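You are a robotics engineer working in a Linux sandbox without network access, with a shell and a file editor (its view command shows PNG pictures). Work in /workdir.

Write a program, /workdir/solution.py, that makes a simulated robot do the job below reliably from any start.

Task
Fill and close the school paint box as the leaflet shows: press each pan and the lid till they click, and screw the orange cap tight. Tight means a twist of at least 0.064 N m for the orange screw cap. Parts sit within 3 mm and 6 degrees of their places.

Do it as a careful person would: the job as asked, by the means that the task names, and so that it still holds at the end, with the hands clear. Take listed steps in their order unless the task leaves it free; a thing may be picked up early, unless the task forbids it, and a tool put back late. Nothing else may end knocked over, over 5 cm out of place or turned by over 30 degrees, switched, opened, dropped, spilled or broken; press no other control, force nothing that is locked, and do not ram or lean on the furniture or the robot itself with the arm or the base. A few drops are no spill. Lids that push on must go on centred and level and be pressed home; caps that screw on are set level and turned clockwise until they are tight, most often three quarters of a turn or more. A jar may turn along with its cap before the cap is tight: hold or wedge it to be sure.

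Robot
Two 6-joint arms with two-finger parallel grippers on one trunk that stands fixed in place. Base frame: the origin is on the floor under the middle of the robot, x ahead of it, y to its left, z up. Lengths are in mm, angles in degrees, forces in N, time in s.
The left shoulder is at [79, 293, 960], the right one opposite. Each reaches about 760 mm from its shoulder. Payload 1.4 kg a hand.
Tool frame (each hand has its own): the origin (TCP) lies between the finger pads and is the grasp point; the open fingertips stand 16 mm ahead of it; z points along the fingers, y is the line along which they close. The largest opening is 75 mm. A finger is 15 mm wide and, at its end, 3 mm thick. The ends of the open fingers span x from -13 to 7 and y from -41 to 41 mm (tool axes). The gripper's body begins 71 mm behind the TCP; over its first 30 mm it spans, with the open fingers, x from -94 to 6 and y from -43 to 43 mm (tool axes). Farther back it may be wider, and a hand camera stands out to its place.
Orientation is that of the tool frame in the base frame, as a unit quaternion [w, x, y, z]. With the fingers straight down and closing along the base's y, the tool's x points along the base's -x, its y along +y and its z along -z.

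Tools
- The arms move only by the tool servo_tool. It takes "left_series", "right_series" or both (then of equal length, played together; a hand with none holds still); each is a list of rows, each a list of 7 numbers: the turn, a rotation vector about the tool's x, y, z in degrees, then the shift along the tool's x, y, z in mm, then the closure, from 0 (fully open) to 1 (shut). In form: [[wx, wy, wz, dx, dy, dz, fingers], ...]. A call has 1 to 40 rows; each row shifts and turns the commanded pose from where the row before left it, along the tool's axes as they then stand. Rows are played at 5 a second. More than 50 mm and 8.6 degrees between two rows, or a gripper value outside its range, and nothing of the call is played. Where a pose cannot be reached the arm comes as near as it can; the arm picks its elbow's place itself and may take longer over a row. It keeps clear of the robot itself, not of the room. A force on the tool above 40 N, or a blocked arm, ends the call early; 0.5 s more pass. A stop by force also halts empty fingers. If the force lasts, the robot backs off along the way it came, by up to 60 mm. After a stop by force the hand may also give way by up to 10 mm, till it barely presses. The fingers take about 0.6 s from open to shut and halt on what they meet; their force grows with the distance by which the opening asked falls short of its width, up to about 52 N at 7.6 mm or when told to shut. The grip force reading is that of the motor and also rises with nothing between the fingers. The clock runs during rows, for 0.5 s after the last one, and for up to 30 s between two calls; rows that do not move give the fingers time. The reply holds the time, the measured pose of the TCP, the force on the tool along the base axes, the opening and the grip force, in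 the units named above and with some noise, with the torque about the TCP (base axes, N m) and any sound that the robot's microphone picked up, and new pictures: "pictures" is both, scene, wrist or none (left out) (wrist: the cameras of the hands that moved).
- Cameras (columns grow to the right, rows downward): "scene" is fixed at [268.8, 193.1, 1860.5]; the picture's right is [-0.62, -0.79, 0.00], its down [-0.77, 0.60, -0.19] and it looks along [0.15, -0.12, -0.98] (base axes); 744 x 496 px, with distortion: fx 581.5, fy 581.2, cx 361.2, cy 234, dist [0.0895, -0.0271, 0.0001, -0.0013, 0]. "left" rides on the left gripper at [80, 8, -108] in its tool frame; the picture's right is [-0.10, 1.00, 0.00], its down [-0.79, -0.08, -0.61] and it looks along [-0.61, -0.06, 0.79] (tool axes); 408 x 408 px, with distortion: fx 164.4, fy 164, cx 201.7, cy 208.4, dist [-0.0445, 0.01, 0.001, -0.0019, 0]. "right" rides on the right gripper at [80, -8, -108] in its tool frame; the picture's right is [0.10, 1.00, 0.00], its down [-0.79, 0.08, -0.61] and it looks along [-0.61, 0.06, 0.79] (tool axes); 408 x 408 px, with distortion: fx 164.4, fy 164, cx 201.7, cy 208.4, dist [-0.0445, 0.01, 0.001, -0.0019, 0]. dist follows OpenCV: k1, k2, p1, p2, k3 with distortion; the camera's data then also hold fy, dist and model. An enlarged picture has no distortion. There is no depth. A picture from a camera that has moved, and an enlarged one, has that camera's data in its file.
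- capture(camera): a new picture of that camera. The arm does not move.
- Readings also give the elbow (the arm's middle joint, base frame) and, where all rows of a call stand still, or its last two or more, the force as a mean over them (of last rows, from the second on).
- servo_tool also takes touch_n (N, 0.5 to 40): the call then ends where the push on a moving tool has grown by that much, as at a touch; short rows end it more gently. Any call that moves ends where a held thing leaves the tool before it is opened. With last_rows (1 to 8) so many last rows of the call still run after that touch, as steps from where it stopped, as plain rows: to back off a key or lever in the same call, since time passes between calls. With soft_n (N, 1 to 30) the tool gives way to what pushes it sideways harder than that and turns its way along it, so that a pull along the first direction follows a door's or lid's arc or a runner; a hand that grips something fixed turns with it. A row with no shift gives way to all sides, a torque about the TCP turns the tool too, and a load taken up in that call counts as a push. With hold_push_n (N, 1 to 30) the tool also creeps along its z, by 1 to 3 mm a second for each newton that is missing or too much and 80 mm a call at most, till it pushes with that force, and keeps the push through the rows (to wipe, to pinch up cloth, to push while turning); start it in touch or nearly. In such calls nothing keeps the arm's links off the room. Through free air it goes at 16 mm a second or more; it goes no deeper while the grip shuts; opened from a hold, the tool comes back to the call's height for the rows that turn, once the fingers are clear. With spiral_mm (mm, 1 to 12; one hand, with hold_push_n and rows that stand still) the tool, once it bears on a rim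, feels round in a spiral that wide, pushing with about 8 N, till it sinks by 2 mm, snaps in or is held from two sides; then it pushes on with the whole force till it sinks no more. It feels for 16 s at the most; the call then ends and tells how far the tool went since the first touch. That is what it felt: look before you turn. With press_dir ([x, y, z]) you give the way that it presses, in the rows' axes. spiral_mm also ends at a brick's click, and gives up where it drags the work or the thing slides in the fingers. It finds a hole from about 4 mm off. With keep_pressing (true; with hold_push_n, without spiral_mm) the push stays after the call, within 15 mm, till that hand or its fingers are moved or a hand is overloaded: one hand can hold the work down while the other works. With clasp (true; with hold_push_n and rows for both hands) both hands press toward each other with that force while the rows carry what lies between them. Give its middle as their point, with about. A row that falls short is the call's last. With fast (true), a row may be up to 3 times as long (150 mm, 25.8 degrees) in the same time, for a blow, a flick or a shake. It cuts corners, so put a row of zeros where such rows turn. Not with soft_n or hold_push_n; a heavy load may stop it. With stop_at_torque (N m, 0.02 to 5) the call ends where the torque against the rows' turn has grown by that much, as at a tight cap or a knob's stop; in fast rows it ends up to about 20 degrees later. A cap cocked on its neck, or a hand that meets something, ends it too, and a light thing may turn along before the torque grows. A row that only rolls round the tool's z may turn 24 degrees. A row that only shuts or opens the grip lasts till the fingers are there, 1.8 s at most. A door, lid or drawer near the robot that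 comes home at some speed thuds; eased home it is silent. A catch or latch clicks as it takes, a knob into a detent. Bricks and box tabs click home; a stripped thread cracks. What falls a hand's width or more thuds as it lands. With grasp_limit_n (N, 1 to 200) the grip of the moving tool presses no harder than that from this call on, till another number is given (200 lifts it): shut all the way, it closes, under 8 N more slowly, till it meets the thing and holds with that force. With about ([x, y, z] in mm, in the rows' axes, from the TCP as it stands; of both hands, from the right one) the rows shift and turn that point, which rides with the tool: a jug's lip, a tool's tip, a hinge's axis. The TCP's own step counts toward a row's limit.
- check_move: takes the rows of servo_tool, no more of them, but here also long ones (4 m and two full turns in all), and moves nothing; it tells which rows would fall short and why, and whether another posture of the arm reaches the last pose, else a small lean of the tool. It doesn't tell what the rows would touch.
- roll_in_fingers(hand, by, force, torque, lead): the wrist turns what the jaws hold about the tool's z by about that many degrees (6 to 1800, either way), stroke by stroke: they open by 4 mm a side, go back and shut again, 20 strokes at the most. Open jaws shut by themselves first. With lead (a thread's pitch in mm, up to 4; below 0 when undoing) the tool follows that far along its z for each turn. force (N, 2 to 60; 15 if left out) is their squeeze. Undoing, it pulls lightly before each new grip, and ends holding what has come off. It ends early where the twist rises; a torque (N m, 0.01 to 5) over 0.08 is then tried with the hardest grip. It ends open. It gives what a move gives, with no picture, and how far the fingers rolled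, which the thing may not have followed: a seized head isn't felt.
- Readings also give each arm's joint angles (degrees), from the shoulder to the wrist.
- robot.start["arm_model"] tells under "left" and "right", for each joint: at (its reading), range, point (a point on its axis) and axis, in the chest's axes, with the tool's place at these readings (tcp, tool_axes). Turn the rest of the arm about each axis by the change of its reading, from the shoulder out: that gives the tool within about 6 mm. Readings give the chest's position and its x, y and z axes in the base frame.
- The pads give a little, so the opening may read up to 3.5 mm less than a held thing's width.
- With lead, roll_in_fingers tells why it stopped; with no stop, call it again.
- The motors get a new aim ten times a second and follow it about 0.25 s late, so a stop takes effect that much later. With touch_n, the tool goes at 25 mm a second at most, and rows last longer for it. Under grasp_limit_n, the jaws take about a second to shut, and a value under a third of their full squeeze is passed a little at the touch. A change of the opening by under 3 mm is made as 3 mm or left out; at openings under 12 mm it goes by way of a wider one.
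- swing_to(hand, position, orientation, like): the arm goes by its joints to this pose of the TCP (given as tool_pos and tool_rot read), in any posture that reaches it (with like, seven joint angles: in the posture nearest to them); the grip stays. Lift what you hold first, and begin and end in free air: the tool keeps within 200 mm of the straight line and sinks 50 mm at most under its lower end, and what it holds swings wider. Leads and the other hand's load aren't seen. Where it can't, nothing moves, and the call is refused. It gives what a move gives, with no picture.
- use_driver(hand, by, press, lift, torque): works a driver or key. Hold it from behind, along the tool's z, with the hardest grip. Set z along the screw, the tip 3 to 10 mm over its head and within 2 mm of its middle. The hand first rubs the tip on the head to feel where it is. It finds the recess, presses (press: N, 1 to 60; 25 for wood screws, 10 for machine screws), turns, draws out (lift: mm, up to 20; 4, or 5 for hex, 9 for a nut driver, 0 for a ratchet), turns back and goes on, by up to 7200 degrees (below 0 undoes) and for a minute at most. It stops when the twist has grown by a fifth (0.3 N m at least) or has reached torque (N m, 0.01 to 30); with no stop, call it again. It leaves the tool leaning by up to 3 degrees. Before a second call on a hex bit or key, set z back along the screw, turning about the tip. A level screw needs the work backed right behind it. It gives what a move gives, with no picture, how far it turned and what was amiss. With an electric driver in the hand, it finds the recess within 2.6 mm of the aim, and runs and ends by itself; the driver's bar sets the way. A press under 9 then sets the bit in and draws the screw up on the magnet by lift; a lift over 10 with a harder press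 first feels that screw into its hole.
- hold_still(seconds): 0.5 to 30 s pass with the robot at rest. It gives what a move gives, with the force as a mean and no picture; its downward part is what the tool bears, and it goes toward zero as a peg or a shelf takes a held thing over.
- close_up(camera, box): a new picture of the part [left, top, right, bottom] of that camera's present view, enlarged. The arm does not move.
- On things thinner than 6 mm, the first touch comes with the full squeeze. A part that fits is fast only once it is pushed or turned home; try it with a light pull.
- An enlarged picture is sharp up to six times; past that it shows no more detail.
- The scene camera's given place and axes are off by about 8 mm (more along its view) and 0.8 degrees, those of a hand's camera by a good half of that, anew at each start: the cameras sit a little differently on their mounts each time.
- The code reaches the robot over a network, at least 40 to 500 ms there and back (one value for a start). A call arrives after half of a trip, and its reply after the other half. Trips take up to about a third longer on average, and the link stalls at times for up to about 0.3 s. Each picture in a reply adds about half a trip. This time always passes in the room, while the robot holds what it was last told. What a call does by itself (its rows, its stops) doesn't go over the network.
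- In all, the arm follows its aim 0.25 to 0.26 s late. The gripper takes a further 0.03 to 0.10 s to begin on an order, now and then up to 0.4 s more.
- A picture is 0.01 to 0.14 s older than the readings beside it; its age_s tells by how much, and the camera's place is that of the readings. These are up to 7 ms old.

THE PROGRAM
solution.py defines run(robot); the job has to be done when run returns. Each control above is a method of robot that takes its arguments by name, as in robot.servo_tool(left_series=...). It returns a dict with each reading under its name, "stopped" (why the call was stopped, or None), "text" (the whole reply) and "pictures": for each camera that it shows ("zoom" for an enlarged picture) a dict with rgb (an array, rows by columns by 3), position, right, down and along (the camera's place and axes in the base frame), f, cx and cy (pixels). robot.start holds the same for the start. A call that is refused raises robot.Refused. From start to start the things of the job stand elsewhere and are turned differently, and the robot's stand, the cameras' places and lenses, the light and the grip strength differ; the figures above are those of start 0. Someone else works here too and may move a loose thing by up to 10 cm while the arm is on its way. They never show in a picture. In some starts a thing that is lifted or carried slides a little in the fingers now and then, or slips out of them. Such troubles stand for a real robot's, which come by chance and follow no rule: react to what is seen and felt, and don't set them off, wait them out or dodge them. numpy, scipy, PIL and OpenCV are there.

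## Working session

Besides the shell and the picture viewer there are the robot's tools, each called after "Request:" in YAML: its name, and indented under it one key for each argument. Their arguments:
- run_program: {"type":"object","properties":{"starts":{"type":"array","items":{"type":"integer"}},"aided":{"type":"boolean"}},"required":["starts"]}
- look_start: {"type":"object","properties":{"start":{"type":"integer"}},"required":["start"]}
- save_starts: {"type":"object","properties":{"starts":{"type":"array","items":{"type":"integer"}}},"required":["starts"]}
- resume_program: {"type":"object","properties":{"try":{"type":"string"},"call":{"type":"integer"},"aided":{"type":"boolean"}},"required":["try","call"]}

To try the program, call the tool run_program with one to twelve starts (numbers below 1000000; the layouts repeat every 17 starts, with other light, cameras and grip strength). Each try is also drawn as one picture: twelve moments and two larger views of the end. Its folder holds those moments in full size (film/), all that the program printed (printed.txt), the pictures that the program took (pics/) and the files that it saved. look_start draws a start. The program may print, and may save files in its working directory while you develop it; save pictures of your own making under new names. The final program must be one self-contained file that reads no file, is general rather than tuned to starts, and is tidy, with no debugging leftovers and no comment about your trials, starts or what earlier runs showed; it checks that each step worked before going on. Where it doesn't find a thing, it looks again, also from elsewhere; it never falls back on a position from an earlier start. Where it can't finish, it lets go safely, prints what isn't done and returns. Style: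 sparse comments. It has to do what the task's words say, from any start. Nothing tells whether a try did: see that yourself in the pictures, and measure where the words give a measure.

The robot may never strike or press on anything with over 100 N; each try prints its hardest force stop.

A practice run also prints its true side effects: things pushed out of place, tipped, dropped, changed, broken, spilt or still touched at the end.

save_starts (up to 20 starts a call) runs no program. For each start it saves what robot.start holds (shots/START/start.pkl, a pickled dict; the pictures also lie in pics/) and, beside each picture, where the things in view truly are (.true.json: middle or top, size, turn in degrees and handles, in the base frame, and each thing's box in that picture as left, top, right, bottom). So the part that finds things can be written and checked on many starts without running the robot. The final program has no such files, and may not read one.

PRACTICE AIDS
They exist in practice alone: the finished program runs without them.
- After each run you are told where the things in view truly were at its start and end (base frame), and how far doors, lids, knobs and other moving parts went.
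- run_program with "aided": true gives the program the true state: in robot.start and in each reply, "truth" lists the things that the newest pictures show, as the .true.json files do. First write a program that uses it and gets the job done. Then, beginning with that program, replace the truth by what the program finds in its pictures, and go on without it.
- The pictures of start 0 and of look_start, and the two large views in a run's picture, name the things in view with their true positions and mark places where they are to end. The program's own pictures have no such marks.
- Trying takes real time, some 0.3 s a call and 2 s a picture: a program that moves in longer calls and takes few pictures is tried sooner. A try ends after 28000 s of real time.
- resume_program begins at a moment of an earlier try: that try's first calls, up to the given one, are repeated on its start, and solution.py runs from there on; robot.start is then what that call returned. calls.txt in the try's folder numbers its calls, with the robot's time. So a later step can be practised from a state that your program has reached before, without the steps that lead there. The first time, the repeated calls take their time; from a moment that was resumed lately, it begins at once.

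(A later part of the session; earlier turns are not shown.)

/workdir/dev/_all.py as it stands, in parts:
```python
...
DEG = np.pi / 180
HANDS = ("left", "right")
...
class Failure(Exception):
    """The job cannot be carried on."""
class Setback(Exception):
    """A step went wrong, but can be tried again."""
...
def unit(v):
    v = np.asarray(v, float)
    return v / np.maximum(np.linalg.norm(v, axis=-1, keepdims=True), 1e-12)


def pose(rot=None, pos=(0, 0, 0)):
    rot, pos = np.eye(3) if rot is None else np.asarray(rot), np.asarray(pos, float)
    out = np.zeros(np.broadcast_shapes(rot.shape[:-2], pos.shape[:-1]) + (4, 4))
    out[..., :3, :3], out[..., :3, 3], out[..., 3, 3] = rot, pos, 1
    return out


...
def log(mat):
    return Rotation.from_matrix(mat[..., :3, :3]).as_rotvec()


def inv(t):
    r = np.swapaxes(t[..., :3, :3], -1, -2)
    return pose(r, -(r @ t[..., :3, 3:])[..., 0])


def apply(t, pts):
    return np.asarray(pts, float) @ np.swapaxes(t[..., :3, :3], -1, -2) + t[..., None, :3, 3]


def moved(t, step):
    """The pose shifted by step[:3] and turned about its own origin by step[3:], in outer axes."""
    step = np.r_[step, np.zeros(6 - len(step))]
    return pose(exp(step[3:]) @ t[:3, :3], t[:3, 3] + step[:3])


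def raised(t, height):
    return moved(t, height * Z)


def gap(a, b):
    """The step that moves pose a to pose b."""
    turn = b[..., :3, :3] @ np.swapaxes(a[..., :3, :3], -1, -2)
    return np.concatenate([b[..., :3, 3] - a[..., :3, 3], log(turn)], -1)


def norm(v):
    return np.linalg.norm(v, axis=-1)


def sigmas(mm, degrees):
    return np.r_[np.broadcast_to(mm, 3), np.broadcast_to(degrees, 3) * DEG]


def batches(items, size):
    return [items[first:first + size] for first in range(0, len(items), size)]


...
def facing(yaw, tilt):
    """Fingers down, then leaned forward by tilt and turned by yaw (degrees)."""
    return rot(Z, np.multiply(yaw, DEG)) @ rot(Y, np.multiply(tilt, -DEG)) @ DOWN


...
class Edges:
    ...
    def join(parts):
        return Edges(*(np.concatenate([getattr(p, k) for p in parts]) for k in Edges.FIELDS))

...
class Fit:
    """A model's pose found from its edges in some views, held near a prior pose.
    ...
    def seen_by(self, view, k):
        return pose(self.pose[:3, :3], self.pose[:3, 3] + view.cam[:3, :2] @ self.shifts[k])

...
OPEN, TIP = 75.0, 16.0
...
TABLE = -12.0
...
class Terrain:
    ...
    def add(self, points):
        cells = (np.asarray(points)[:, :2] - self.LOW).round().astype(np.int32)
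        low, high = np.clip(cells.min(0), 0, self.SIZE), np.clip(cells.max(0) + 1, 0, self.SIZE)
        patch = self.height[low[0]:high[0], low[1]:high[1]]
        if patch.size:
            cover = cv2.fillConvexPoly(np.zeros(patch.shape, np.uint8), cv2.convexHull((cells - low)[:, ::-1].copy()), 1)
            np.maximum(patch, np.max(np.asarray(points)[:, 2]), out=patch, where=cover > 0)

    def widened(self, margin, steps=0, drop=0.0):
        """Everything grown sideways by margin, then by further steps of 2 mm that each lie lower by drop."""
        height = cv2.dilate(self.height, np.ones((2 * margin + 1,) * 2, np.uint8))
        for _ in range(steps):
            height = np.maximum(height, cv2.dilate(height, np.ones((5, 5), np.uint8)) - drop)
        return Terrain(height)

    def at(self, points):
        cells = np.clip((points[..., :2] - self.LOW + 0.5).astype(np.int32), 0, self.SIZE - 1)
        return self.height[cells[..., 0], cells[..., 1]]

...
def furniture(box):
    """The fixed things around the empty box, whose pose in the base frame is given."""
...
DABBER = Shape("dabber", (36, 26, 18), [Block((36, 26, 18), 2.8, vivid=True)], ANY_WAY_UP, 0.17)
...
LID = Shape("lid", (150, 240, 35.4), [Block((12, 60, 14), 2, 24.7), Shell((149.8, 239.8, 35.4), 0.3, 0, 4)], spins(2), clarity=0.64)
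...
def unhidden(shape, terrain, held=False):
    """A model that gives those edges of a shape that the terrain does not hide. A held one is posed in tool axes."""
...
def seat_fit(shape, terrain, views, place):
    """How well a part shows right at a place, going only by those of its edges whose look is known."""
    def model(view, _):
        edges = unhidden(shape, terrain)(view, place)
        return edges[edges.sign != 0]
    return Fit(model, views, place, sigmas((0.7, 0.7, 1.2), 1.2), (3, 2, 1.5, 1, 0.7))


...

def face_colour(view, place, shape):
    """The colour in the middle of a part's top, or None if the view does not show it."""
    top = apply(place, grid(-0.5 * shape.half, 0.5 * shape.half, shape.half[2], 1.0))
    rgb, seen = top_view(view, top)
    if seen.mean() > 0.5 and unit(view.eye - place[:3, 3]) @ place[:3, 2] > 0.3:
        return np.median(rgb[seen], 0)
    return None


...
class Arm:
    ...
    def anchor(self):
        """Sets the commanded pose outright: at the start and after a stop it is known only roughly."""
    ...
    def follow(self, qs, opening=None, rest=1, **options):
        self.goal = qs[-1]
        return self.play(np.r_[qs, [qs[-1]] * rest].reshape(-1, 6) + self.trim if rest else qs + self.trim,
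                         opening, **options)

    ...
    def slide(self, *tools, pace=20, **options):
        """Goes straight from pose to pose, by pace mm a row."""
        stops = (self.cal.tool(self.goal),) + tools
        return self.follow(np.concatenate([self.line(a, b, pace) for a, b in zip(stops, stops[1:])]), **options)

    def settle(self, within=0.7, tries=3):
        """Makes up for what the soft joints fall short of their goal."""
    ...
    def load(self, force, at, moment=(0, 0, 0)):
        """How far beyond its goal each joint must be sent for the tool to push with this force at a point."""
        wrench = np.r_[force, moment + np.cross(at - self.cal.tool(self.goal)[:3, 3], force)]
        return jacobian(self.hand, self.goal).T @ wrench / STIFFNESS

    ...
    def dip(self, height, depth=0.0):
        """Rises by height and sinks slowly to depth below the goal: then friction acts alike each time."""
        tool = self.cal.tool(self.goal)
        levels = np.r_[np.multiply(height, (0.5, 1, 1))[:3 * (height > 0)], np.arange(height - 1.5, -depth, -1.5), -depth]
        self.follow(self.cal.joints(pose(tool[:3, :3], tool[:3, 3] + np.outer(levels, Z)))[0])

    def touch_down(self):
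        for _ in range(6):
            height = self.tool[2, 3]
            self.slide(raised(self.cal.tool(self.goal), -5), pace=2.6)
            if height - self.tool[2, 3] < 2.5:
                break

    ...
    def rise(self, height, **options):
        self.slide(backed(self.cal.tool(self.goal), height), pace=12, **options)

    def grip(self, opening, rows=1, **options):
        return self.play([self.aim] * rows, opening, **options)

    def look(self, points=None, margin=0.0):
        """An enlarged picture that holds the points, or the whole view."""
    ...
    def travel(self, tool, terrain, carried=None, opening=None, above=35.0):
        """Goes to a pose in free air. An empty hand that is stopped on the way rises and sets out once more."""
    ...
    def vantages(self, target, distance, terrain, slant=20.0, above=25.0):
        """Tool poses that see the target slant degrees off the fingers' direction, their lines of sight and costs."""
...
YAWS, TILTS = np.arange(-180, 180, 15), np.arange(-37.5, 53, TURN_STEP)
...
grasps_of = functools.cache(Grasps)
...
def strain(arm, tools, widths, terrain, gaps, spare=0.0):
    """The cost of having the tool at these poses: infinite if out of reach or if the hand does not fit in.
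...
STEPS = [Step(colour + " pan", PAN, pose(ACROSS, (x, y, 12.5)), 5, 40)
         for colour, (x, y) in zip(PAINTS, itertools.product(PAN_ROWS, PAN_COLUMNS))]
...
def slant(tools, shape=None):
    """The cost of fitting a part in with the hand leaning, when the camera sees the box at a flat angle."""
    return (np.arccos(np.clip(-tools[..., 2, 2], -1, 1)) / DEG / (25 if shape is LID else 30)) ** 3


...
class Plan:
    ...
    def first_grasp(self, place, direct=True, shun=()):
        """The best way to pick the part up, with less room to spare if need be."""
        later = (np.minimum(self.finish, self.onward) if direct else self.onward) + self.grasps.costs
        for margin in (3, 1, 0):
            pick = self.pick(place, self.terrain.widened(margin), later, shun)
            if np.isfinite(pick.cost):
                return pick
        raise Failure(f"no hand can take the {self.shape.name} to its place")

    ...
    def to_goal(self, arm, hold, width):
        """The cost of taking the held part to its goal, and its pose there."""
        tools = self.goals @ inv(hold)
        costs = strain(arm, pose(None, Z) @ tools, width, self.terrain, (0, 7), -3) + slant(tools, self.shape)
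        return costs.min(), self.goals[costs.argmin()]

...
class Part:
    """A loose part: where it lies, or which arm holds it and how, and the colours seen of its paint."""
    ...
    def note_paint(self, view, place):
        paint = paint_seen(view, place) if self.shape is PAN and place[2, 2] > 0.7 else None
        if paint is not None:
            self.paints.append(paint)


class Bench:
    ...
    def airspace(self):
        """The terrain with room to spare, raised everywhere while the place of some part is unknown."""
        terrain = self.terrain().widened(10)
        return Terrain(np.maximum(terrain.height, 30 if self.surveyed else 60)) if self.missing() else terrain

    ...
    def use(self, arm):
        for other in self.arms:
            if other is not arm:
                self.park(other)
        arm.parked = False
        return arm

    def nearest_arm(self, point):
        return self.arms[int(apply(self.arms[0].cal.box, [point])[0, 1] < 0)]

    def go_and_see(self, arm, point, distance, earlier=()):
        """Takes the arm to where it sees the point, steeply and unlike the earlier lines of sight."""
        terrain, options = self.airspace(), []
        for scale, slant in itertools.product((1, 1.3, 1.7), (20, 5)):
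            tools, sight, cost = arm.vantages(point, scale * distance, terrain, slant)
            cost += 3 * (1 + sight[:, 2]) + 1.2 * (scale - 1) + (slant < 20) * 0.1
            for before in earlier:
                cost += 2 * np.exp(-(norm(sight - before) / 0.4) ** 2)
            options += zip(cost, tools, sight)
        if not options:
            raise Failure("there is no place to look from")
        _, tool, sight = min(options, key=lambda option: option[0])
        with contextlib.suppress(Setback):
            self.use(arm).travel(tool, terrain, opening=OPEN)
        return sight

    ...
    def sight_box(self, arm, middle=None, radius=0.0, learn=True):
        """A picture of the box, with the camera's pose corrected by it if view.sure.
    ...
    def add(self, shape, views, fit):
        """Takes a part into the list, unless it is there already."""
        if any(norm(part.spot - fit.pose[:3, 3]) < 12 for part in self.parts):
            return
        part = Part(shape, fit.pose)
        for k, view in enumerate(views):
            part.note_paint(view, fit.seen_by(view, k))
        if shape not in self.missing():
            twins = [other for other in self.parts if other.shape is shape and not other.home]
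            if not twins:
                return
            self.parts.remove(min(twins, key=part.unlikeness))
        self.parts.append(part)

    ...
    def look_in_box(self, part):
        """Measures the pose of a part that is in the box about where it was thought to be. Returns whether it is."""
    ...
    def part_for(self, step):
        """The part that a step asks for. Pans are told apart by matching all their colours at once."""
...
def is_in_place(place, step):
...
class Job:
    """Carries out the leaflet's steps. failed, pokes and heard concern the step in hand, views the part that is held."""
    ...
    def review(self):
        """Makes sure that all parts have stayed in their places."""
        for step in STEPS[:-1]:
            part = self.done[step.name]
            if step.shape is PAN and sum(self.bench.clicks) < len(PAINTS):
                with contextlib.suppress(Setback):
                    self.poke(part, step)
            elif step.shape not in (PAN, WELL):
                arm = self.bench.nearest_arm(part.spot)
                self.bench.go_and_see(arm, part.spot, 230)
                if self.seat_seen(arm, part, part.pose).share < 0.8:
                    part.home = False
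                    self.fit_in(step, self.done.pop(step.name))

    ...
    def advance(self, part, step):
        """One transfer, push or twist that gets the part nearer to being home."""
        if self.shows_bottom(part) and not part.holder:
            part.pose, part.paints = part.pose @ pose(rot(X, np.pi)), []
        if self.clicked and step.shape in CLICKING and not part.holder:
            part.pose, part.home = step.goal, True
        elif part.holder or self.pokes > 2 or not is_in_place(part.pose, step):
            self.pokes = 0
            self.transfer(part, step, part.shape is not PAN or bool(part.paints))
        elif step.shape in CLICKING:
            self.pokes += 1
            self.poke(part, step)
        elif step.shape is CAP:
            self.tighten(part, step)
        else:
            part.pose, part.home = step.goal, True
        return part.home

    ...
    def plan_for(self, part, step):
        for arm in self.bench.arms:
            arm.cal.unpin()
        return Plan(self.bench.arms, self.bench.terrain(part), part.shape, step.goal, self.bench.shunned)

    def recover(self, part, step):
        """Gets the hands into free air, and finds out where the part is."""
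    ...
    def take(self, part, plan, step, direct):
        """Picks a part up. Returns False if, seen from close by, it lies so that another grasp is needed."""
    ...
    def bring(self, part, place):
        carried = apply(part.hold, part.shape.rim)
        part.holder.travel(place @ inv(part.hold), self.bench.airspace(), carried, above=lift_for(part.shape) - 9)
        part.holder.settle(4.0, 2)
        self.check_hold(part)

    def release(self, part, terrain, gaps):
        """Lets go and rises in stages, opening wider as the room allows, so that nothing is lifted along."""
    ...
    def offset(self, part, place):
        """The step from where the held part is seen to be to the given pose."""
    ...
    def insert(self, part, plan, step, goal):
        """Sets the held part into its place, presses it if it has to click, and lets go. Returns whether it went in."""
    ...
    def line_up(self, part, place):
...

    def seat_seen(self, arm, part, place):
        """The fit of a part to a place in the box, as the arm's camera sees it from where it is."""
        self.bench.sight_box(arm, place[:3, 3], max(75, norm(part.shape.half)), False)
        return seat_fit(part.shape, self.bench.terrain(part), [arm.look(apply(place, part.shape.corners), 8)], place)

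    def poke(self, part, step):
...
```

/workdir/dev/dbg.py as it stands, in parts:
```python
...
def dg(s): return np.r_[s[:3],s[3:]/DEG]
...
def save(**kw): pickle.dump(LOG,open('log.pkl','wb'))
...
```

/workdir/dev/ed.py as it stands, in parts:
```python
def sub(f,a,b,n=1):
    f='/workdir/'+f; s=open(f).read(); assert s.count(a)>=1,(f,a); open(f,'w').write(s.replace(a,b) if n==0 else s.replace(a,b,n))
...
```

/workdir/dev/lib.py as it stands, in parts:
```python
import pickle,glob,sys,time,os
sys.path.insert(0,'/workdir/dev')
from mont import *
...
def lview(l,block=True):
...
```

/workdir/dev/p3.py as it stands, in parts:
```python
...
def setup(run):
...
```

```bash
cd /workdir; cat dev/u3.py; echo ------; cat dev/build.py; echo -----; grep -n -E ' (18(2[0-9]|5[0-9])\.[0-9]*) ' runs/036_start173/calls.txt | head -50; head -3 runs/036_start173/calls.txt; cat src/15_calib.py
```

```text
def well(job,arm,tag):
    arm.look(np.array([39,-88,25.]),40)
    t=[x for x in arm.truth or [] if 'well' in x['name']]
    print('   ',tag,'tool',arm.tool[:3,3],'w',arm.opening,'F',FM(arm)[0],'well',t and {k:v for k,v in t[0].items() if k in('centre','yaw','tilt')})
def run(robot):
    robot.start['pictures']={h:robot.capture(camera=h)['pictures'][h] for h in HANDS}
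    r=robot.hold_still(seconds=0.5)
    for k,v in r.items():
        if k!='pictures': robot.start[k]=v
    job=Job(robot); b=job.bench
    d=pickle.load(open('/workdir/runs/031_start70/parts.pkl','rb'))
    for a,(box,seat,values) in zip(b.arms,d['cal']):
        a.cal.box,a.cal.seat,a.cal.values=box,seat,values; a.cal.spread=a.cal.spread*0.05
    b.fixed=furniture(d['cal'][0][0]); b.arms[0].parked=True; b.surveyed=True
    for st in STEPS[:14]:
        p=Part(st.shape,st.goal); p.home=True; b.parts.append(p)
    cap=b.parts[-1]; cap.home=False; cap.pose=pose(None,(39.3,-87.8,28.1))
    arm=b.arms[1]; arm.anchor(); arm.rise(14)
    b.sight_box(arm,cap.spot,75,False)
    axis=pose(None,cap.spot*(1,1,0)); arm,stroke=job.stroke_for(cap,axis)
    def wz():
        arm.look(np.array([39,-88,25.]),40)
        t=[x for x in arm.truth or [] if 'well' in x['name']][0]
        return t['centre'][2]-768,t['tilt']
    out=[]
    def tc(r,s,a,*x): out.append(f'{"T" if r[0] else "-"}{r[1]*2.5:.0f} cap{cap.spot[2]:.1f} z{a.tool[2,3]:.0f}')
    wrap(Job,'turn_cap',after=tc)
    for rep in range(4):
        for k in range(6):
            back=(axis@stroke)[::-3]
            for height in (12, 0):
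                arm.slide(raised(back[0], height), pace=6)
                arm.settle(1.0)
            if k%3==0: b.sight_box(arm, cap.spot, 75, False)
            arm.slide(back[0], pace=6); arm.settle()
            arm.grip(0, may_stop=True, grasp_limit_n=40)
            commands=[]
            for arm.goal in arm.cal.joints(back)[0]:
                commands.append(arm.goal + arm.trim + arm.load(-2 * Z, cap.spot))
            arm.play(commands[:1]*2+commands,may_stop=True)
            arm.let_go(50); arm.rise(14)
            arm.follow(arm.cal.joints(pose(None,14*Z)@back[::-1])[0])
        out.clear()
        job.tighten(cap,STEPS[13])
        print(' | '.join(out),'end',round(cap.spot[2],1),wz())
------
import glob,sys
s=''.join(open(f).read() for f in sorted(glob.glob('/workdir/src/[0-9]*.py')))
for f in sys.argv[1:]: s+='\n\n'+open(f).read()
open('/workdir/solution.py','w').write(s); compile(s,'solution.py','exec'); print(len(s.split('\n')),'lines')
-----
1227:1227 1821.1 s servo_tool
1228:1228 1822.5 s servo_tool
1229:1229 1823.7 s servo_tool
1230:1230 1824.9 s servo_tool
1231:1231 1826.3 s servo_tool
1232:1232 1826.6 s close_up
1233:1233 1827.1 s close_up
1234:1234 1829.1 s servo_tool
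1235:1235 1829.4 s close_up
1244:1244 1850.2 s close_up
1245:1245 1851.8 s servo_tool
1246:1246 1852.1 s close_up
1247:1247 1852.6 s close_up
1248:1248 1859.1 s servo_tool
1 0.9 s swing_to
2 3.5 s servo_tool
3 3.8 s close_up


# ---------------------------------------------------------------- self-calibration

class Calibration:
    """Where an arm's tool and camera truly are in the box's frame, learnt from what the camera sees.

    The unknowns are the box's pose, the joints' offsets, their sag and the camera's seat.
    For fine work in one posture, a patch takes up what they leave unexplained.
    """

    SPREAD = np.r_[sigmas((30, 30, 15), (0.3, 0.3, 2)), np.multiply((0.4, 0.5, 0.5, 3, 3, 3), DEG),
                   np.multiply((0, 0.05, 0.05, 0.1, 0.1, 0), DEG / 100) + 1e-9, sigmas(4, 0.6)]
    DROOP = np.multiply((0, -0.45, 0.5, 0, 0, 0), DEG)
    SAG = np.multiply((0, 0.17, -0.1, 0.52, 0.61, 0), DEG / 100)
    LEAN = np.multiply((0, 0, 0, 0, 0.6, 0), DEG)
    PLAY = sigmas(0.8, 0.13)

    def __init__(self, hand, box, seat):
        self.hand, self.box, self.seat = hand, box, seat
        self.values, self.spread = np.zeros(24), np.diag(self.SPREAD ** 2)
        self.sightings, self.seat_info = [], np.zeros((6, 6))
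        self.seat_sum, self.patch = np.zeros(6), np.eye(4)

    def slack(self, q, values):
        tool, axes, points = chain(self.hand, q)
        weight = apply(tool, [[-40.0, 0, -100]])
        lever = (np.cross(weight - points, -Z) * axes).sum(-1)
        return self.DROOP + values[6:12] + (self.SAG + values[12:18]) * lever

    @staticmethod
    def give(values):
        return 3.5 * abs(values[9]) / DEG

    def base(self, values):
        return self.patch @ inv(moved(self.box, self.LEAN + values[:6]))

    def tool(self, q, values=None):
        values = self.values if values is None else values
        return self.base(values) @ chain(self.hand, q + self.slack(q, values), self.give(values))[0]

    def mount(self, values=None):
        return moved(self.seat, (self.values if values is None else values)[18:])

    def camera(self, q, values=None):
        return self.tool(q, values) @ self.mount(values)

    def joints(self, tool):
        """The joint readings at which the tool truly has this pose, and how much farther the arm may stretch."""
        give = self.give(self.values)
        q, stretch = joints(self.hand, inv(self.base(self.values)) @ tool, give)
        return q - self.slack(q, self.values), FULL_STRETCH - max(12, 0.8 * give) - stretch

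    def slopes(self, q):
        here = self.camera(q)
        return np.stack([gap(here, self.camera(q, self.values + 1e-5 * e)) / 1e-5 for e in np.eye(24)], -1)

    def doubt(self, q):
        """Covariance of the camera's pose at these joint readings."""
        slopes = self.slopes(q)
        return slopes @ self.spread @ slopes.T + np.diag(self.PLAY ** 2)

    def pin(self, q, camera):
        patch = camera @ inv(self.camera(q)) @ self.patch
        self.patch = pose(exp(log(patch)), patch[:3, 3])

    def unpin(self):
        self.patch = np.eye(4)

    def add_camera(self, q, camera, info):
        self.sightings.append((q, camera, np.linalg.solve(np.eye(6) + info * self.PLAY ** 2, info)))
        self.solve()

    def add_mount(self, mount, info):
        self.seat_info = self.seat_info + info
        self.seat_sum = self.seat_sum + info @ gap(self.seat, mount)
        self.solve()

    def solve(self):
        self.unpin()
        for _ in range(2 if len(self.sightings) < 8 else 1):
            info, pull = np.diag(self.SPREAD ** -2.0), -self.values / self.SPREAD ** 2
            info[18:, 18:] += self.seat_info
            pull[18:] += self.seat_sum - self.seat_info @ self.values[18:]
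            if self.sightings:
                q, seen, trust = map(np.array, zip(*self.sightings))
                slopes, miss = self.slopes(q), gap(self.camera(q), seen)
                if len(q) > 4:
                    trust = trust / (1 + np.einsum("ni,nij,nj->n", miss, trust, miss) / 30)[:, None, None]
                info += np.einsum("nia,nij,njb->ab", slopes, trust, slopes, optimize=True)
                pull += np.einsum("nia,nij,nj->a", slopes, trust, miss)
            scale = np.outer(self.SPREAD, self.SPREAD)
            self.spread = np.linalg.inv(info * scale) * scale
            self.values = self.values + self.spread @ pull


def carry_over(frm, to):
    """Turns a small step of a rigid thing, given at one point, into its step at another point."""
    out = np.eye(6)
    out[:3, 3:] = np.cross(np.eye(3), to - frm).T
    return out
```

```bash
cd /workdir; cat > dev/d2.py <<'E'

def run(robot):
    robot.start['pictures']={h:robot.capture(camera=h)['pictures'][h] for h in HANDS}
    r=robot.hold_still(seconds=0.5)
    for k,v in r.items():
        if k!='pictures': robot.start[k]=v
    job=Job(robot); b=job.bench
    d=pickle.load(open('/workdir/runs/036_start173/parts.pkl','rb'))
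    for a,(box,seat,values) in zip(b.arms,d['cal']):
        a.cal.box,a.cal.seat,a.cal.values=box,seat,values; a.cal.spread=a.cal.spread*0.05
    b.fixed=furniture(d['cal'][0][0]); b.arms[0].parked=True; b.surveyed=True
    for st in STEPS[:17]:
        p=Part(st.shape,st.goal); p.home=True; b.parts.append(p)
    part=b.parts[-1]; part.home=False; step=STEPS[16]
    b.parts.append([Part(LID,T) for n,T,_ in d['parts'] if n=='lid'][0])
    arm=b.arms[1]; arm.anchor(); arm.rise(14)
    def state(a):
        a.look(step.goal[:3,3],40)
        t=[x for x in a.truth or [] if 'dabber' in x['name']]
        return t and (t[0]['centre'],t[0]['yaw'],t[0]['tilt'])
    def views(tag):
        a=b.arms[1]
        for want in ((0,0,-1),(.5,0,-.86),(.72,0,-.7),(.85,0,-.55)):
            ter=b.airspace(); opts=[]
            for dist,sl in itertools.product((170,210,270),(20,5,35)):
                tools,sight,cost=a.vantages(step.goal[:3,3],dist,ter,sl)
                opts+=zip(cost+8*norm(sight-want)+dist/400,tools)
            b.use(a).travel(min(opts,key=lambda o:o[0])[1],ter,opening=OPEN)
            b.sight_box(a,step.goal[:3,3],110)
            v=a.look(step.goal[:3,3],42); v.log['tag']='side '+tag
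    def poke(forces):
        arms, terrain = b.arms, b.terrain().widened(3)
        top = np.r_[step.goal[:2, 3], terrain.at(part.spot)]
        turns = facing(YAWS[:, None], TILTS[TILTS >= 0]).reshape(-1, 3, 3)
        tools = pose(turns, top + 8 * Z - turns @ (3, 0, TIP))
        costs = np.array([strain(arm, tools, 0, terrain, (0, 0), 2) + slant(tools) + arm.parked for arm in arms])
        side, k = np.unravel_index(costs.argmin(), costs.shape)
        arm = b.use(arms[side])
        arm.travel(raised(tools[k], 15), b.airspace(), opening=0)
        b.sight_box(arm, top, 110)
        arm.slide(tools[k], pace=4); arm.settle(); arm.touch_down()
        o=[state(arm)]
        goal,trim=arm.goal,arm.trim
        for f in forces:
            arm.goal=goal; arm.trim=trim+arm.load(-f*Z,top); arm.follow([goal],rest=2,may_stop=True); o.append(state(arm))
        arm.goal,arm.trim=arm.q,np.zeros(6)
        arm.slide(raised(arm.tool, 30), pace=10); arm.grip(OPEN)
        o.append(state(arm))
        return o
    G=grasps_of(DABBER); G.costs=G.costs+20*(G.widths!=26)
    try:
      for rep,off in enumerate((None,-1.5,1.5,-2.5,2.5,-2,2,-3.2,3.2,-1.2,1.2)):
        try:
            if off is not None:
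                part.pose=step.goal; b.look_in_box(part)
                plan=job.plan_for(part,step); job.failed=[]
                while not job.take(part,plan,step,True): pass
                a=part.holder; goal=plan.to_goal(a,part.hold,part.width)[1]; goal=moved(goal,off*Y)
                job.bring(part,raised(goal,29)); b.sight_box(a,goal[:3,3],110)
                a.slide(raised(goal,29)@inv(part.hold)); a.settle(2.0)
                job.line_up(part,raised(goal,9)); a.dip(0,12)
                m=job.offset(part,goal)
                job.release(part,plan.terrain,(3.5,5,7,10)); part.pose=step.goal
                print('off',off,'miss',dg(m),end=' ')
            s=state(b.arms[1]); print(s)
            views('before')
            if s and s[2]>2: print('    poke',poke((3,7,12))); views('after')
        except Setback as e:
            print('setback',e); job.recover(part,step)
    finally: save()
E
python dev/build.py dev/dbg.py dev/d2.py
```

```text
2486 lines
```

Request:
resume_program:
  try: "036_start173"
  call: 1233
  aided: true

```text
start 173: the program ran to its end; ended at 2933 s after 853 calls; force stops 0; side effects: none; picture: runs/037_start173/film.png
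truly, at the start (base frame, mm): paint brush middle [500.0, 270.0, 764.0], turned -90.0 degrees; yellow dabber middle [401.0, 292.0, 754.0], turned 103.0 degrees; green eraser middle [483.0, 424.0, 754.0], turned 96.0 degrees; square water well middle [696.0, 47.0, 764.0], turned -44.0 degrees; white paint pan middle [582.0, -188.0, 759.0], turned -104.0 degrees; yellow paint pan middle [559.0, -279.0, 759.0], turned -170.0 degrees; orange paint pan middle [643.0, -386.0, 759.0], turned -88.0 degrees; red paint pan middle [429.0, -197.0, 759.0], turned 27.0 degrees; pink paint pan middle [399.0, -323.0, 747.0], turned -151.0 degrees; purple paint pan middle [630.0, -214.0, 759.0], turned -34.0 degrees; blue paint pan middle [630.0, -285.0, 759.0], turned 158.0 degrees; teal paint pan middle [681.0, -312.0, 759.0], turned -117.0 degrees; green paint pan middle [476.0, -227.0, 759.0], turned -96.0 degrees; brown paint pan middle [519.0, -266.0, 759.0], turned 7.0 degrees; grey paint pan middle [423.0, -376.0, 759.0], turned -166.0 degrees; black paint pan middle [525.0, -189.0, 759.0], turned -91.0 degrees
truly, at the end (base frame, mm): paint brush middle [523.0, 17.0, 768.0], turned -90.0 degrees; yellow dabber middle [566.0, -98.0, 767.0], turned 90.0 degrees; green eraser middle [525.0, -99.0, 763.0], turned 90.0 degrees; square water well middle [614.0, -98.0, 768.0], turned -1.0 degrees; white paint pan middle [618.0, 86.0, 764.0], turned -90.0 degrees; yellow paint pan middle [618.0, 58.0, 764.0], turned -89.0 degrees; orange paint pan middle [618.0, 30.0, 764.0], turned -90.0 degrees; red paint pan middle [618.0, 2.0, 764.0], turned 90.0 degrees; pink paint pan middle [618.0, -26.0, 764.0], turned -90.0 degrees; purple paint pan middle [618.0, -54.0, 764.0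], turned -90.0 degrees; blue paint pan middle [562.0, 86.0, 764.0], turned -90.0 degrees; teal paint pan middle [562.0, 58.0, 764.0], turned -90.0 degrees; green paint pan middle [562.0, 30.0, 764.0], turned -90.0 degrees; brown paint pan middle [562.0, 2.0, 764.0], turned 90.0 degrees; grey paint pan middle [562.0, -26.0, 764.0], turned -90.0 degrees; black paint pan middle [562.0, -54.0, 764.0], turned -90.0 degrees
([568.0, -98.0, 767.0], 91.0, 8)
    poke [([568.0, -98.0, 767.0], 91.0, 8), ([568.0, -98.0, 766.0], 91.0, 8), ([568.0, -98.0, 766.0], 91.0, 9), ([568.0, -98.0, 763.0], 89.0, 0), ([567.0, -99.0, 765.0], 89.0, 0)]
off -1.5 miss [-0.6 -0.  -5.  -0.1  0.1  0.1] ([567.0, -99.0, 767.0], 90.0, 8)
    poke [([567.0, -99.0, 767.0], 90.0, 8), ([567.0, -99.0, 766.0], 90.0, 8), ([567.0, -99.0, 766.0], 90.0, 9), ([567.0, -99.0, 765.0], 90.0, 9), ([567.0, -99.0, 767.0], 90.0, 8)]
off 1.5 miss [-2.4 -0.7 -4.7 -1.1  0.5  0.1] ([568.0, -97.0, 768.0], 90.0, 8)
    poke [([568.0, -97.0, 767.0], 90.0, 8), ([568.0, -97.0, 766.0], 90.0, 9), ([568.0, -97.0, 766.0], 90.0, 9), ([568.0, -97.0, 765.0], 90.0, 9), ([568.0, -97.0, 767.0], 90.0, 8)]
off -2.5 miss [-0.8 -0.8 -5.1  0.   0.5 -0.1] ([568.0, -99.0, 767.0], 90.0, 8)
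    poke [([568.0, -99.0, 767.0], 90.0, 8), ([568.0, -99.0, 767.0], 90.0, 8), ([568.0, -99.0, 766.0], 90.0, 8), ([568.0, -99.0, 765.0], 90.0, 9), ([567.0, -99.0, 767.0], 90.0, 8)]
off 2.5 miss [-0.7 -0.5 -4.7 -0.2  0.6  0.1] ([568.0, -96.0, 768.0], 90.0, 9)
    poke [([568.0, -96.0, 768.0], 90.0, 9), ([567.0, -97.0, 767.0], 90.0, 8), ([567.0, -97.0, 766.0], 90.0, 9), ([567.0, -97.0, 765.0], 90.0, 9), ([567.0, -97.0, 768.0], 90.0, 8)]
setback the fingers missed the part
off 2 miss [-0.6  0.6 -4.2 -0.4  0.5  0.1] ([567.0, -97.0, 768.0], 90.0, 8)
    poke [([568.0, -97.0, 767.0], 90.0, 8), ([568.0, -97.0, 766.0], 90.0, 8), ([567.0, -97.0, 766.0], 90.0, 9), ([567.0, -98.0, 765.0], 90.0, 9), ([567.0, -98.0, 767.0], 90.0, 8)]
off -3.2 miss [-1.3  0.3 -5.4 -0.2  0.2 -0.2] ([568.0, -100.0, 768.0], 90.0, 8)
    poke [([568.0, -100.0, 767.0], 90.0, 8), ([568.0, -100.0, 766.0], 90.0, 9), ([568.0, -100.0, 765.0], 90.0, 9), ([568.0, -100.0, 765.0], 90.0, 9), ([567.0, -100.0, 768.0], 90.0, 8)]
off 3.2 miss [-0.7 -0.1 -5.2 -0.5  0.2  0. ] ([566.0, -95.0, 768.0], 90.0, 9)
    poke [([566.0, -95.0, 768.0], 90.0, 9), ([566.0, -95.0, 767.0], 90.0, 9), ([566.0, -95.0, 766.0], 90.0, 9), ([566.0, -95.0, 765.0], 90.0, 10), ([566.0, -95.0, 768.0], 90.0, 9)]
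off -1.2 miss [-0.4 -0.2 -0.7  0.   0.2  0. ] ([567.0, -99.0, 765.0], 90.0, 0)
off 1.2 miss [-0.4  0.1 -4.8 -0.5  0.4  0.2] ([567.0, -98.0, 767.0], 90.0, 8)
    poke [([567.0, -98.0, 767.0], 90.0, 8), ([567.0, -98.0, 767.0], 90.0, 8), ([566.0, -98.0, 766.0], 90.0, 9), ([566.0, -98.0, 765.0], 90.0, 9), ([566.0, -98.0, 767.0], 90.0, 8)]
```

```bash
cd /workdir; cat > dev/d3.py <<'E'
from p3 import *
L=load('runs/037_start173/log.pkl'); b=setup('036_start173'); st=STEPS[16]
for s in STEPS[:-1]:
    p=b.part_for(s); p.pose,p.home=s.goal,True
    if s is st: part=p
ter=b.terrain(part); place=st.goal
idx=[i for i,l in enumerate(L) if l['tag'].startswith('side')]
if __name__=='__main__':
  for g in batches(idx,4):
    views=[lview(L[i]) for i in g]; t=[x for x in L[g[0]]['truth'] if 'dabber' in x['name']][0]
    out=f"{g[0]} {t['centre']} t{t['tilt']} "
    if g[0]==idx[0]: print([unit(place[:3,3]-v.eye).round(2).tolist() for v in views])
    def model(view,T):
        e=unhidden(st.shape,ter)(view,place); return e[e.sign!=0]
    for sel in ((0,),(1,),(2,),(3,),(0,2)):
        vs=[views[k] for k in sel]
        fits=[Fit(model,vs,moved(place,(0,0,z,a*DEG,0,0)),sigmas((1,1,1.5),(5,5,1.5)),(3,2,1.5,1,.7),place) for z,a in ((0,0),)]
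        f=max(fits,key=lambda f:f.merit); g6=dg(gap(place,f.pose)); s0=seat_fit(st.shape,ter,vs,place)
        out+=f"| {s0.share:.2f} {f.share:.2f} z{g6[2]:4.1f} rx{g6[3]:5.1f} ry{g6[4]:5.1f} "
    print(out)
E
python dev/d3.py; python - <<'E'
import pickle
L=pickle.load(open('/workdir/runs/037_start173/log.pkl','rb'))
print([i for i,l in enumerate(L) if l['tag'].startswith('side')][:12])
E
```

```text
[[0.02, 0.07, -1.0], [0.56, 0.02, -0.82], [0.68, 0.0, -0.73], [0.85, 0.0, -0.53]]
2 [568.0, -98.0, 767.0] t8 | 0.96 0.97 z 1.3 rx  1.2 ry  0.1 | 0.60 0.97 z 2.0 rx  6.2 ry -0.5 | 0.58 0.98 z 2.0 rx  6.9 ry -1.6 | 0.58 0.98 z 2.7 rx  7.6 ry -2.1 | 0.80 0.96 z 2.3 rx  6.6 ry -2.8 
16 [567.0, -99.0, 765.0] t0 | 0.98 0.98 z-0.8 rx  1.1 ry -1.0 | 0.99 0.99 z-0.2 rx  0.7 ry  0.2 | 0.98 0.98 z-0.2 rx  0.5 ry -0.2 | 0.97 0.97 z 0.2 rx  0.2 ry -0.6 | 0.89 0.95 z-0.0 rx  0.6 ry -3.8 
46 [567.0, -99.0, 767.0] t8 | 0.77 0.76 z 0.7 rx  0.3 ry -0.3 | 0.55 0.84 z 2.0 rx -3.9 ry  0.5 | 0.59 0.88 z 2.3 rx -4.9 ry -0.5 | 0.55 0.97 z 2.8 rx -7.7 ry -1.2 | 0.69 0.77 z 2.4 rx -3.5 ry -1.9 
60 [567.0, -99.0, 767.0] t8 | 0.98 0.98 z 0.7 rx -0.6 ry -0.3 | 0.65 0.90 z 1.3 rx -5.1 ry  0.2 | 0.59 0.90 z 2.3 rx -5.8 ry -0.3 | 0.55 0.97 z 2.7 rx -7.5 ry -1.1 | 0.77 0.88 z 2.0 rx -5.4 ry -5.0 
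91 [568.0, -97.0, 768.0] t8 | 0.89 0.94 z 1.8 rx  0.1 ry  1.2 | 0.49 0.90 z 2.5 rx  5.7 ry -0.4 | 0.53 0.56 z 1.7 rx -1.3 ry -0.6 | 0.51 0.96 z 3.0 rx  7.9 ry -3.0 | 0.74 0.96 z 2.9 rx  7.2 ry -1.5 
105 [568.0, -97.0, 767.0] t8 | 0.78 0.86 z 1.0 rx -0.7 ry  0.7 | 0.57 0.96 z 2.1 rx  6.2 ry -0.4 | 0.56 0.60 z 1.6 rx -0.8 ry -0.1 | 0.52 0.98 z 2.8 rx  7.9 ry -2.6 | 0.73 0.74 z 1.4 rx  0.0 ry  0.3 
137 [568.0, -99.0, 767.0] t8 | 0.74 0.76 z 0.9 rx -0.5 ry  0.3 | 0.59 0.85 z 2.3 rx -4.2 ry  0.0 | 0.57 0.93 z 2.4 rx -5.9 ry -0.6 | 0.51 0.97 z 2.8 rx -7.9 ry -2.2 | 0.70 0.86 z 2.6 rx -6.3 ry -1.8 
151 [567.0, -99.0, 767.0] t8 | 0.98 0.98 z 0.9 rx -1.2 ry -0.1 | 0.60 0.94 z 2.0 rx -5.8 ry -0.3 | 0.58 0.92 z 2.2 rx -6.0 ry -0.3 | 0.53 0.98 z 2.7 rx -7.7 ry -1.6 | 0.79 0.89 z 2.1 rx -5.1 ry -4.1 
179 [568.0, -96.0, 768.0] t9 | 0.83 0.96 z 1.9 rx  0.2 ry  0.5 | 0.51 0.96 z 2.2 rx  6.6 ry  0.3 | 0.49 0.55 z 1.6 rx -1.1 ry -0.4 | 0.44 0.60 z 2.2 rx  1.1 ry -0.7 | 0.79 0.92 z 2.7 rx  5.9 ry -1.6 
193 [567.0, -97.0, 768.0] t8 | 0.77 0.77 z 0.3 rx -0.5 ry -0.8 | 0.60 0.94 z 1.9 rx  5.9 ry  0.4 | 0.58 0.97 z 2.1 rx  6.6 ry -0.3 | 0.47 0.99 z 2.8 rx  8.0 ry -1.8 | 0.70 0.80 z 2.0 rx  5.6 ry -3.9 
241 [567.0, -97.0, 768.0] t8 | 0.76 0.96 z 2.3 rx  0.2 ry  0.4 | 0.57 0.97 z 2.4 rx  6.4 ry  0.4 | 0.57 0.66 z 1.9 rx  1.4 ry -0.1 | 0.50 0.98 z 2.9 rx  8.0 ry -2.1 | 0.58 0.62 z 1.9 rx  0.9 ry  0.1 
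255 [567.0, -98.0, 767.0] t8 | 0.86 0.92 z 1.3 rx -0.4 ry  0.8 | 0.60 0.98 z 1.6 rx  6.7 ry -0.4 | 0.59 0.96 z 2.5 rx  6.4 ry -1.5 | 0.58 0.98 z 2.7 rx  7.9 ry -2.7 | 0.65 0.88 z 2.5 rx  6.9 ry -3.1 
287 [568.0, -100.0, 768.0] t8 | 0.65 0.66 z 0.4 rx  1.7 ry  1.1 | 0.47 0.60 z 1.6 rx  2.6 ry  0.4 | 0.49 0.54 z 1.3 rx  2.7 ry  0.0 | 0.47 0.53 z 1.2 rx  2.5 ry -0.9 | 0.67 0.74 z 2.1 rx -0.7 ry  0.1 
301 [567.0, -100.0, 768.0] t8 | 0.95 0.97 z 1.3 rx  0.2 ry  0.4 | 0.56 0.92 z 2.2 rx -5.7 ry  0.1 | 0.54 0.93 z 2.5 rx -5.7 ry -0.9 | 0.53 0.98 z 2.8 rx -8.0 ry -1.6 | 0.79 0.92 z 2.4 rx -5.3 ry -3.6 
330 [566.0, -95.0, 768.0] t9 | 0.55 0.62 z 0.4 rx  3.2 ry -0.6 | 0.33 0.91 z 2.3 rx  5.7 ry  0.5 | 0.41 0.96 z 1.9 rx  6.9 ry  0.8 | 0.33 0.59 z 2.5 rx  2.1 ry -0.0 | 0.57 0.77 z 2.0 rx  7.4 ry -1.7 
344 [566.0, -95.0, 768.0] t9 | 0.64 0.73 z-0.2 rx -2.0 ry -1.3 | 0.38 0.85 z 2.0 rx  5.2 ry  0.8 | 0.34 0.91 z 2.4 rx  6.3 ry  0.6 | 0.32 0.97 z 2.8 rx  8.0 ry -1.1 | 0.60 0.72 z 2.2 rx -0.8 ry -1.8 
376 [567.0, -99.0, 765.0] t0 | 0.99 0.99 z-0.4 rx -0.6 ry  1.2 | 0.96 0.99 z 0.5 rx -0.0 ry -0.7 | 0.93 0.97 z 0.5 rx  0.0 ry -1.3 | 0.88 0.94 z 0.4 rx -0.0 ry -2.1 | 0.94 0.97 z 0.4 rx -0.3 ry -1.9 
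409 [567.0, -98.0, 767.0] t8 | 0.95 0.97 z 1.4 rx  1.4 ry  0.5 | 0.56 0.97 z 2.5 rx  6.8 ry -0.1 | 0.57 0.99 z 2.7 rx  7.0 ry -0.7 | 0.55 0.98 z 2.7 rx  7.8 ry -2.8 | 0.78 0.98 z 2.7 rx  7.2 ry -2.6 
423 [566.0, -98.0, 767.0] t8 | 0.77 0.83 z 1.0 rx -0.3 ry -0.0 | 0.59 0.97 z 1.9 rx  6.3 ry -0.4 | 0.61 0.97 z 2.2 rx  6.7 ry -1.4 | 0.57 0.98 z 2.6 rx  7.7 ry -2.7 | 0.61 0.68 z 1.5 rx  2.7 ry -2.0 
[2, 4, 6, 8, 16, 18, 20, 22, 46, 48, 50, 52]
```

```bash
cd /workdir; rm -rf src_036; cp -r src src_036; cat dev/ed.py; cat > /tmp/e.py <<'E'
import sys; sys.path.insert(0,'/workdir/dev')
from ed import *
sub('60','''    def go_and_see(self, arm, point, distance, earlier=()):
        """Takes the arm to where it sees the point, steeply and unlike the earlier lines of sight."""''','''    def go_and_see(self, arm, point, distance, earlier=(), wish=-3 * Z):
        """Takes the arm to where it sees the point, about along the wish and unlike the earlier lines of sight."""''')
sub('60','cost += 3 * (1 + sight[:, 2]) + 1.2 * (scale - 1)','cost += 1.2 * (scale - 1) - sight @ wish')
sub('60','''        part = Part(shape, fit.pose)
        for k, view in enumerate(views):
            part.note_paint(view, fit.seen_by(view, k))
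''','''        part = Part(shape, above_table(shape, fit.pose, views))
        for k, view in enumerate(views):
            part.note_paint(view, fit.seen_by(view, k))
''')
sub('46','''def face_colour(''','''def above_table(shape, place, views):
    """Draws a pose that reaches into the table back along the line of sight, where it is least sure."""
    sight = unit(place[:3, 3] - np.mean([view.eye for view in views], 0))
    depth = TABLE - 1 - apply(place, np.concatenate(shape.hulls))[:, 2].min()
    return moved(place, sight * max(depth, 0) / sight[2])


def face_colour(''')
sub('58','''raise Failure(f"no hand can take the {self.shape.name} to its place")''','''raise Setback("no hand can take the part to its place")''')
sub('70','''        else:
            part.pose, part.home = step.goal, True
        return part.home
''','''        else:
            part.pose = self.rest_seen(part, step)
            part.home = is_in_place(part.pose, step)
        return part.home
''')
sub('70','''    def seat_seen(self, arm, part, place):
        """The fit of a part to a place in the box, as the arm's camera sees it from where it is."""
        self.bench.sight_box(arm, place[:3, 3], max(75, norm(part.shape.half)), False)
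        return seat_fit(part.shape, self.bench.terrain(part), [arm.look(apply(place, part.shape.corners), 8)], place)
''','''    def seat_view(self, arm, part, place):
        self.bench.sight_box(arm, place[:3, 3], max(75, norm(part.shape.half)), False)
        return arm.look(apply(place, part.shape.corners), 8)

    def seat_seen(self, arm, part, place):
        """The fit of a part to a place in the box, as the arm's camera sees it from where it is."""
        return seat_fit(part.shape, self.bench.terrain(part), [self.seat_view(arm, part, place)], place)

    def rest_seen(self, part, step):
        """The pose of a part in its place, seen from the side: it lies either flat or with one end on the rim."""
        arm, terrain, rise = self.bench.nearest_arm(part.spot), self.bench.terrain(part), 0.44 * step.depth
        self.bench.go_and_see(arm, part.spot, 200, wish=7 * (X - Z))
        view = self.seat_view(arm, part, step.goal)
        rests = [moved(step.goal, (0, 0, abs(end) * rise, end * rise / part.shape.half.max())) for end in (0, 1, -1)]
        shares = [seat_fit(part.shape, terrain, [view], rest).share for rest in rests]
        return rests[np.argmax(np.add(shares, (0.12, 0, 0)))]
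''')
E
python /tmp/e.py; cat > dev/d4.py <<'E'
from p3 import *
def rests(st):
    rise=0.44*st.depth
    return [moved(st.goal,(0,0,abs(e)*rise,e*rise/st.shape.half.max())) for e in (0,1,-1)]
for st in STEPS[12:17]: print(st.name,[is_in_place(r,st) for r in rests(st)])
def scene(run,k):
    b=setup(run)
    for s in STEPS[:k+1]:
        p=b.part_for(s); p.pose,p.home=s.goal,True
    return b,p
b,p=scene('036_start173',16); st=STEPS[16]
L=load('runs/037_start173/log.pkl'); idx=[i for i,l in enumerate(L) if l['tag'].startswith('side')]
for g in batches(idx,4):
    t=[x for x in L[g[0]]['truth'] if 'dabber' in x['name']][0]
    print(t['tilt'],[np.array([seat_fit(st.shape,b.terrain(p),[lview(L[i])],r).share*100 for r in rests(st)]).round().astype(int).tolist() for i in g[1:]])
for k in (12,14,15,16):
    st=STEPS[k]; print(st.name); o=[]
    for r in sys.argv[1:]:
        if not os.path.exists(r+'/log.pkl'): continue
        L=load(r+'/log.pkl'); 
        try: b,p=scene(r.split('/')[-1],k)
        except Exception: continue
        idx=[i for i,l in enumerate(L) if l.get('shape')==st.shape.name and l['tag'].startswith('seat_seen')]
        idx=[i for i in idx if 'insert' in L[i]['tag']][-1:]+[i for i in idx if 'review' in L[i]['tag']][-1:]
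        for i in idx:
            v=lview(L[i]); s=unit(st.goal[:3,3]-v.eye)
            if s[0]>.45: o.append(f"{r[-3:]}:{s[0]:.2f}"+str(np.array([seat_fit(st.shape,b.terrain(p),[v],x).share*100 for x in rests(st)]).round().astype(int).tolist()).replace(' ',''))
    print(' '.join(o))
E
python dev/d4.py runs/036* runs/031*
```

```text
def sub(f,a,b,n=1):
    f='/workdir/'+f; s=open(f).read(); assert s.count(a)>=1,(f,a); open(f,'w').write(s.replace(a,b) if n==0 else s.replace(a,b,n))
def cut(f,a,b,new):
    f='/workdir/'+f; s=open(f).read(); i=s.index(a); j=s.index(b,i) if b else len(s); open(f,'w').write(s[:i]+new+s[j:])
water well [np.True_, np.False_, np.False_]
cap [np.True_, np.False_, np.False_]
brush [np.True_, np.False_, np.False_]
eraser [np.True_, np.False_, np.False_]
dabber [np.True_, np.False_, np.False_]
8 [[60, 98, 57], [58, 97, 57], [58, 95, 53]]
0 [[99, 61, 51], [98, 54, 48], [97, 41, 50]]
8 [[55, 57, 97], [59, 56, 98], [55, 52, 98]]
8 [[65, 54, 98], [59, 56, 99], [55, 51, 98]]
8 [[49, 89, 50], [53, 82, 56], [51, 77, 38]]
8 [[57, 97, 57], [56, 96, 60], [52, 92, 40]]
8 [[59, 57, 93], [57, 55, 97], [51, 52, 94]]
8 [[60, 56, 98], [58, 56, 97], [53, 49, 97]]
9 [[51, 95, 47], [49, 91, 53], [44, 88, 37]]
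8 [[60, 97, 58], [58, 99, 54], [47, 98, 38]]
8 [[57, 97, 56], [57, 97, 58], [50, 91, 37]]
8 [[60, 98, 57], [59, 95, 58], [58, 95, 34]]
8 [[47, 54, 93], [49, 54, 86], [47, 50, 90]]
8 [[56, 57, 98], [54, 56, 97], [53, 50, 96]]
9 [[33, 49, 55], [41, 98, 48], [33, 36, 31]]
9 [[38, 74, 54], [34, 98, 48], [32, 97, 31]]
0 [[96, 56, 49], [93, 55, 51], [88, 34, 52]]
8 [[56, 98, 55], [57, 98, 54], [55, 92, 38]]
8 [[59, 98, 55], [61, 98, 54], [57, 94, 33]]
water well
170:0.91[94,22,24] 171:0.69[98,33,28] 172:0.87[98,24,22] 173:0.78[92,37,29] 176:0.85[96,17,7] 181:0.94[92,0,13] 182:0.94[97,0,0] 183:0.73[98,14,14] 184:0.96[0,0,0] 116:0.85[94,16,4] t69:0.69[92,24,12] t70:0.87[96,22,18] t71:0.81[96,28,34] t74:0.89[85,12,8] t78:0.79[98,40,24] t84:0.72[96,32,24] t96:0.94[89,0,14]
brush
172:0.49[94,92,86]
eraser
170:0.72[94,54,43] 172:0.89[93,43,42] 176:0.74[92,53,44] 179:0.80[97,58,40] 181:0.83[93,50,42] 182:0.73[97,56,48] 183:0.74[97,42,54] 184:0.80[97,58,40] 185:0.64[97,50,55] 116:0.78[96,56,53] t74:0.76[92,51,42] t76:0.71[96,55,42] t89:0.76[91,51,32] t96:0.79[86,54,34]
dabber
170:0.82[96,51,49] 170:0.47[97,43,45] 171:0.63[96,60,59] 172:0.82[97,37,42] 172:0.70[95,54,44] 176:0.83[93,52,51] 181:0.88[93,50,40] 181:0.60[92,56,48] 182:0.47[95,55,55] 184:0.68[99,51,48] 185:0.73[97,52,44] 116:0.73[97,55,53] t69:0.65[92,40,48] t72:0.58[97,47,44] t73:0.46[99,41,61] t74:0.81[93,53,40] t84:0.59[99,36,57] t89:0.58[99,58,49] t96:0.84[94,33,37] t96:0.59[96,54,47]Traceback (most recent call last):
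  File "/tmp/e.py", line 3, in <module>
    sub('60','''    def go_and_see(self, arm, point, distance, earlier=()):
    ~~~^^^^^^^^^^^^^^^^^^^^^^^^^^^^^^^^^^^^^^^^^^^^^^^^^^^^^^^^^^^^^^^^^^^^
            """Takes the arm to where it sees the point, steeply and unlike the earlier lines of sight."""''','''    def go_and_see(self, arm, point, distance, earlier=(), wish=-3 * Z):
            ^^^^^^^^^^^^^^^^^^^^^^^^^^^^^^^^^^^^^^^^^^^^^^^^^^^^^^^^^^^^^^^^^^^^^^^^^^^^^^^^^^^^^^^^^^^^^^^^^^^^^^^^^^^^^^^^^^^^^^^^^^^^^^^^^^^^^^^^^^^^^^^^^^^^^^^^^^^^^^^^^^^^^^^^^^^^^
            """Takes the arm to where it sees the point, about along the wish and unlike the earlier lines of sight."""''')
            ^^^^^^^^^^^^^^^^^^^^^^^^^^^^^^^^^^^^^^^^^^^^^^^^^^^^^^^^^^^^^^^^^^^^^^^^^^^^^^^^^^^^^^^^^^^^^^^^^^^^^^^^^^^^^^^
  File "/workdir/dev/ed.py", line 2, in sub
    f='/workdir/'+f; s=open(f).read(); assert s.count(a)>=1,(f,a); open(f,'w').write(s.replace(a,b) if n==0 else s.replace(a,b,n))
                       ~~~~^^^
FileNotFoundError: [Errno 2] No such file or directory: '/workdir/60'
```

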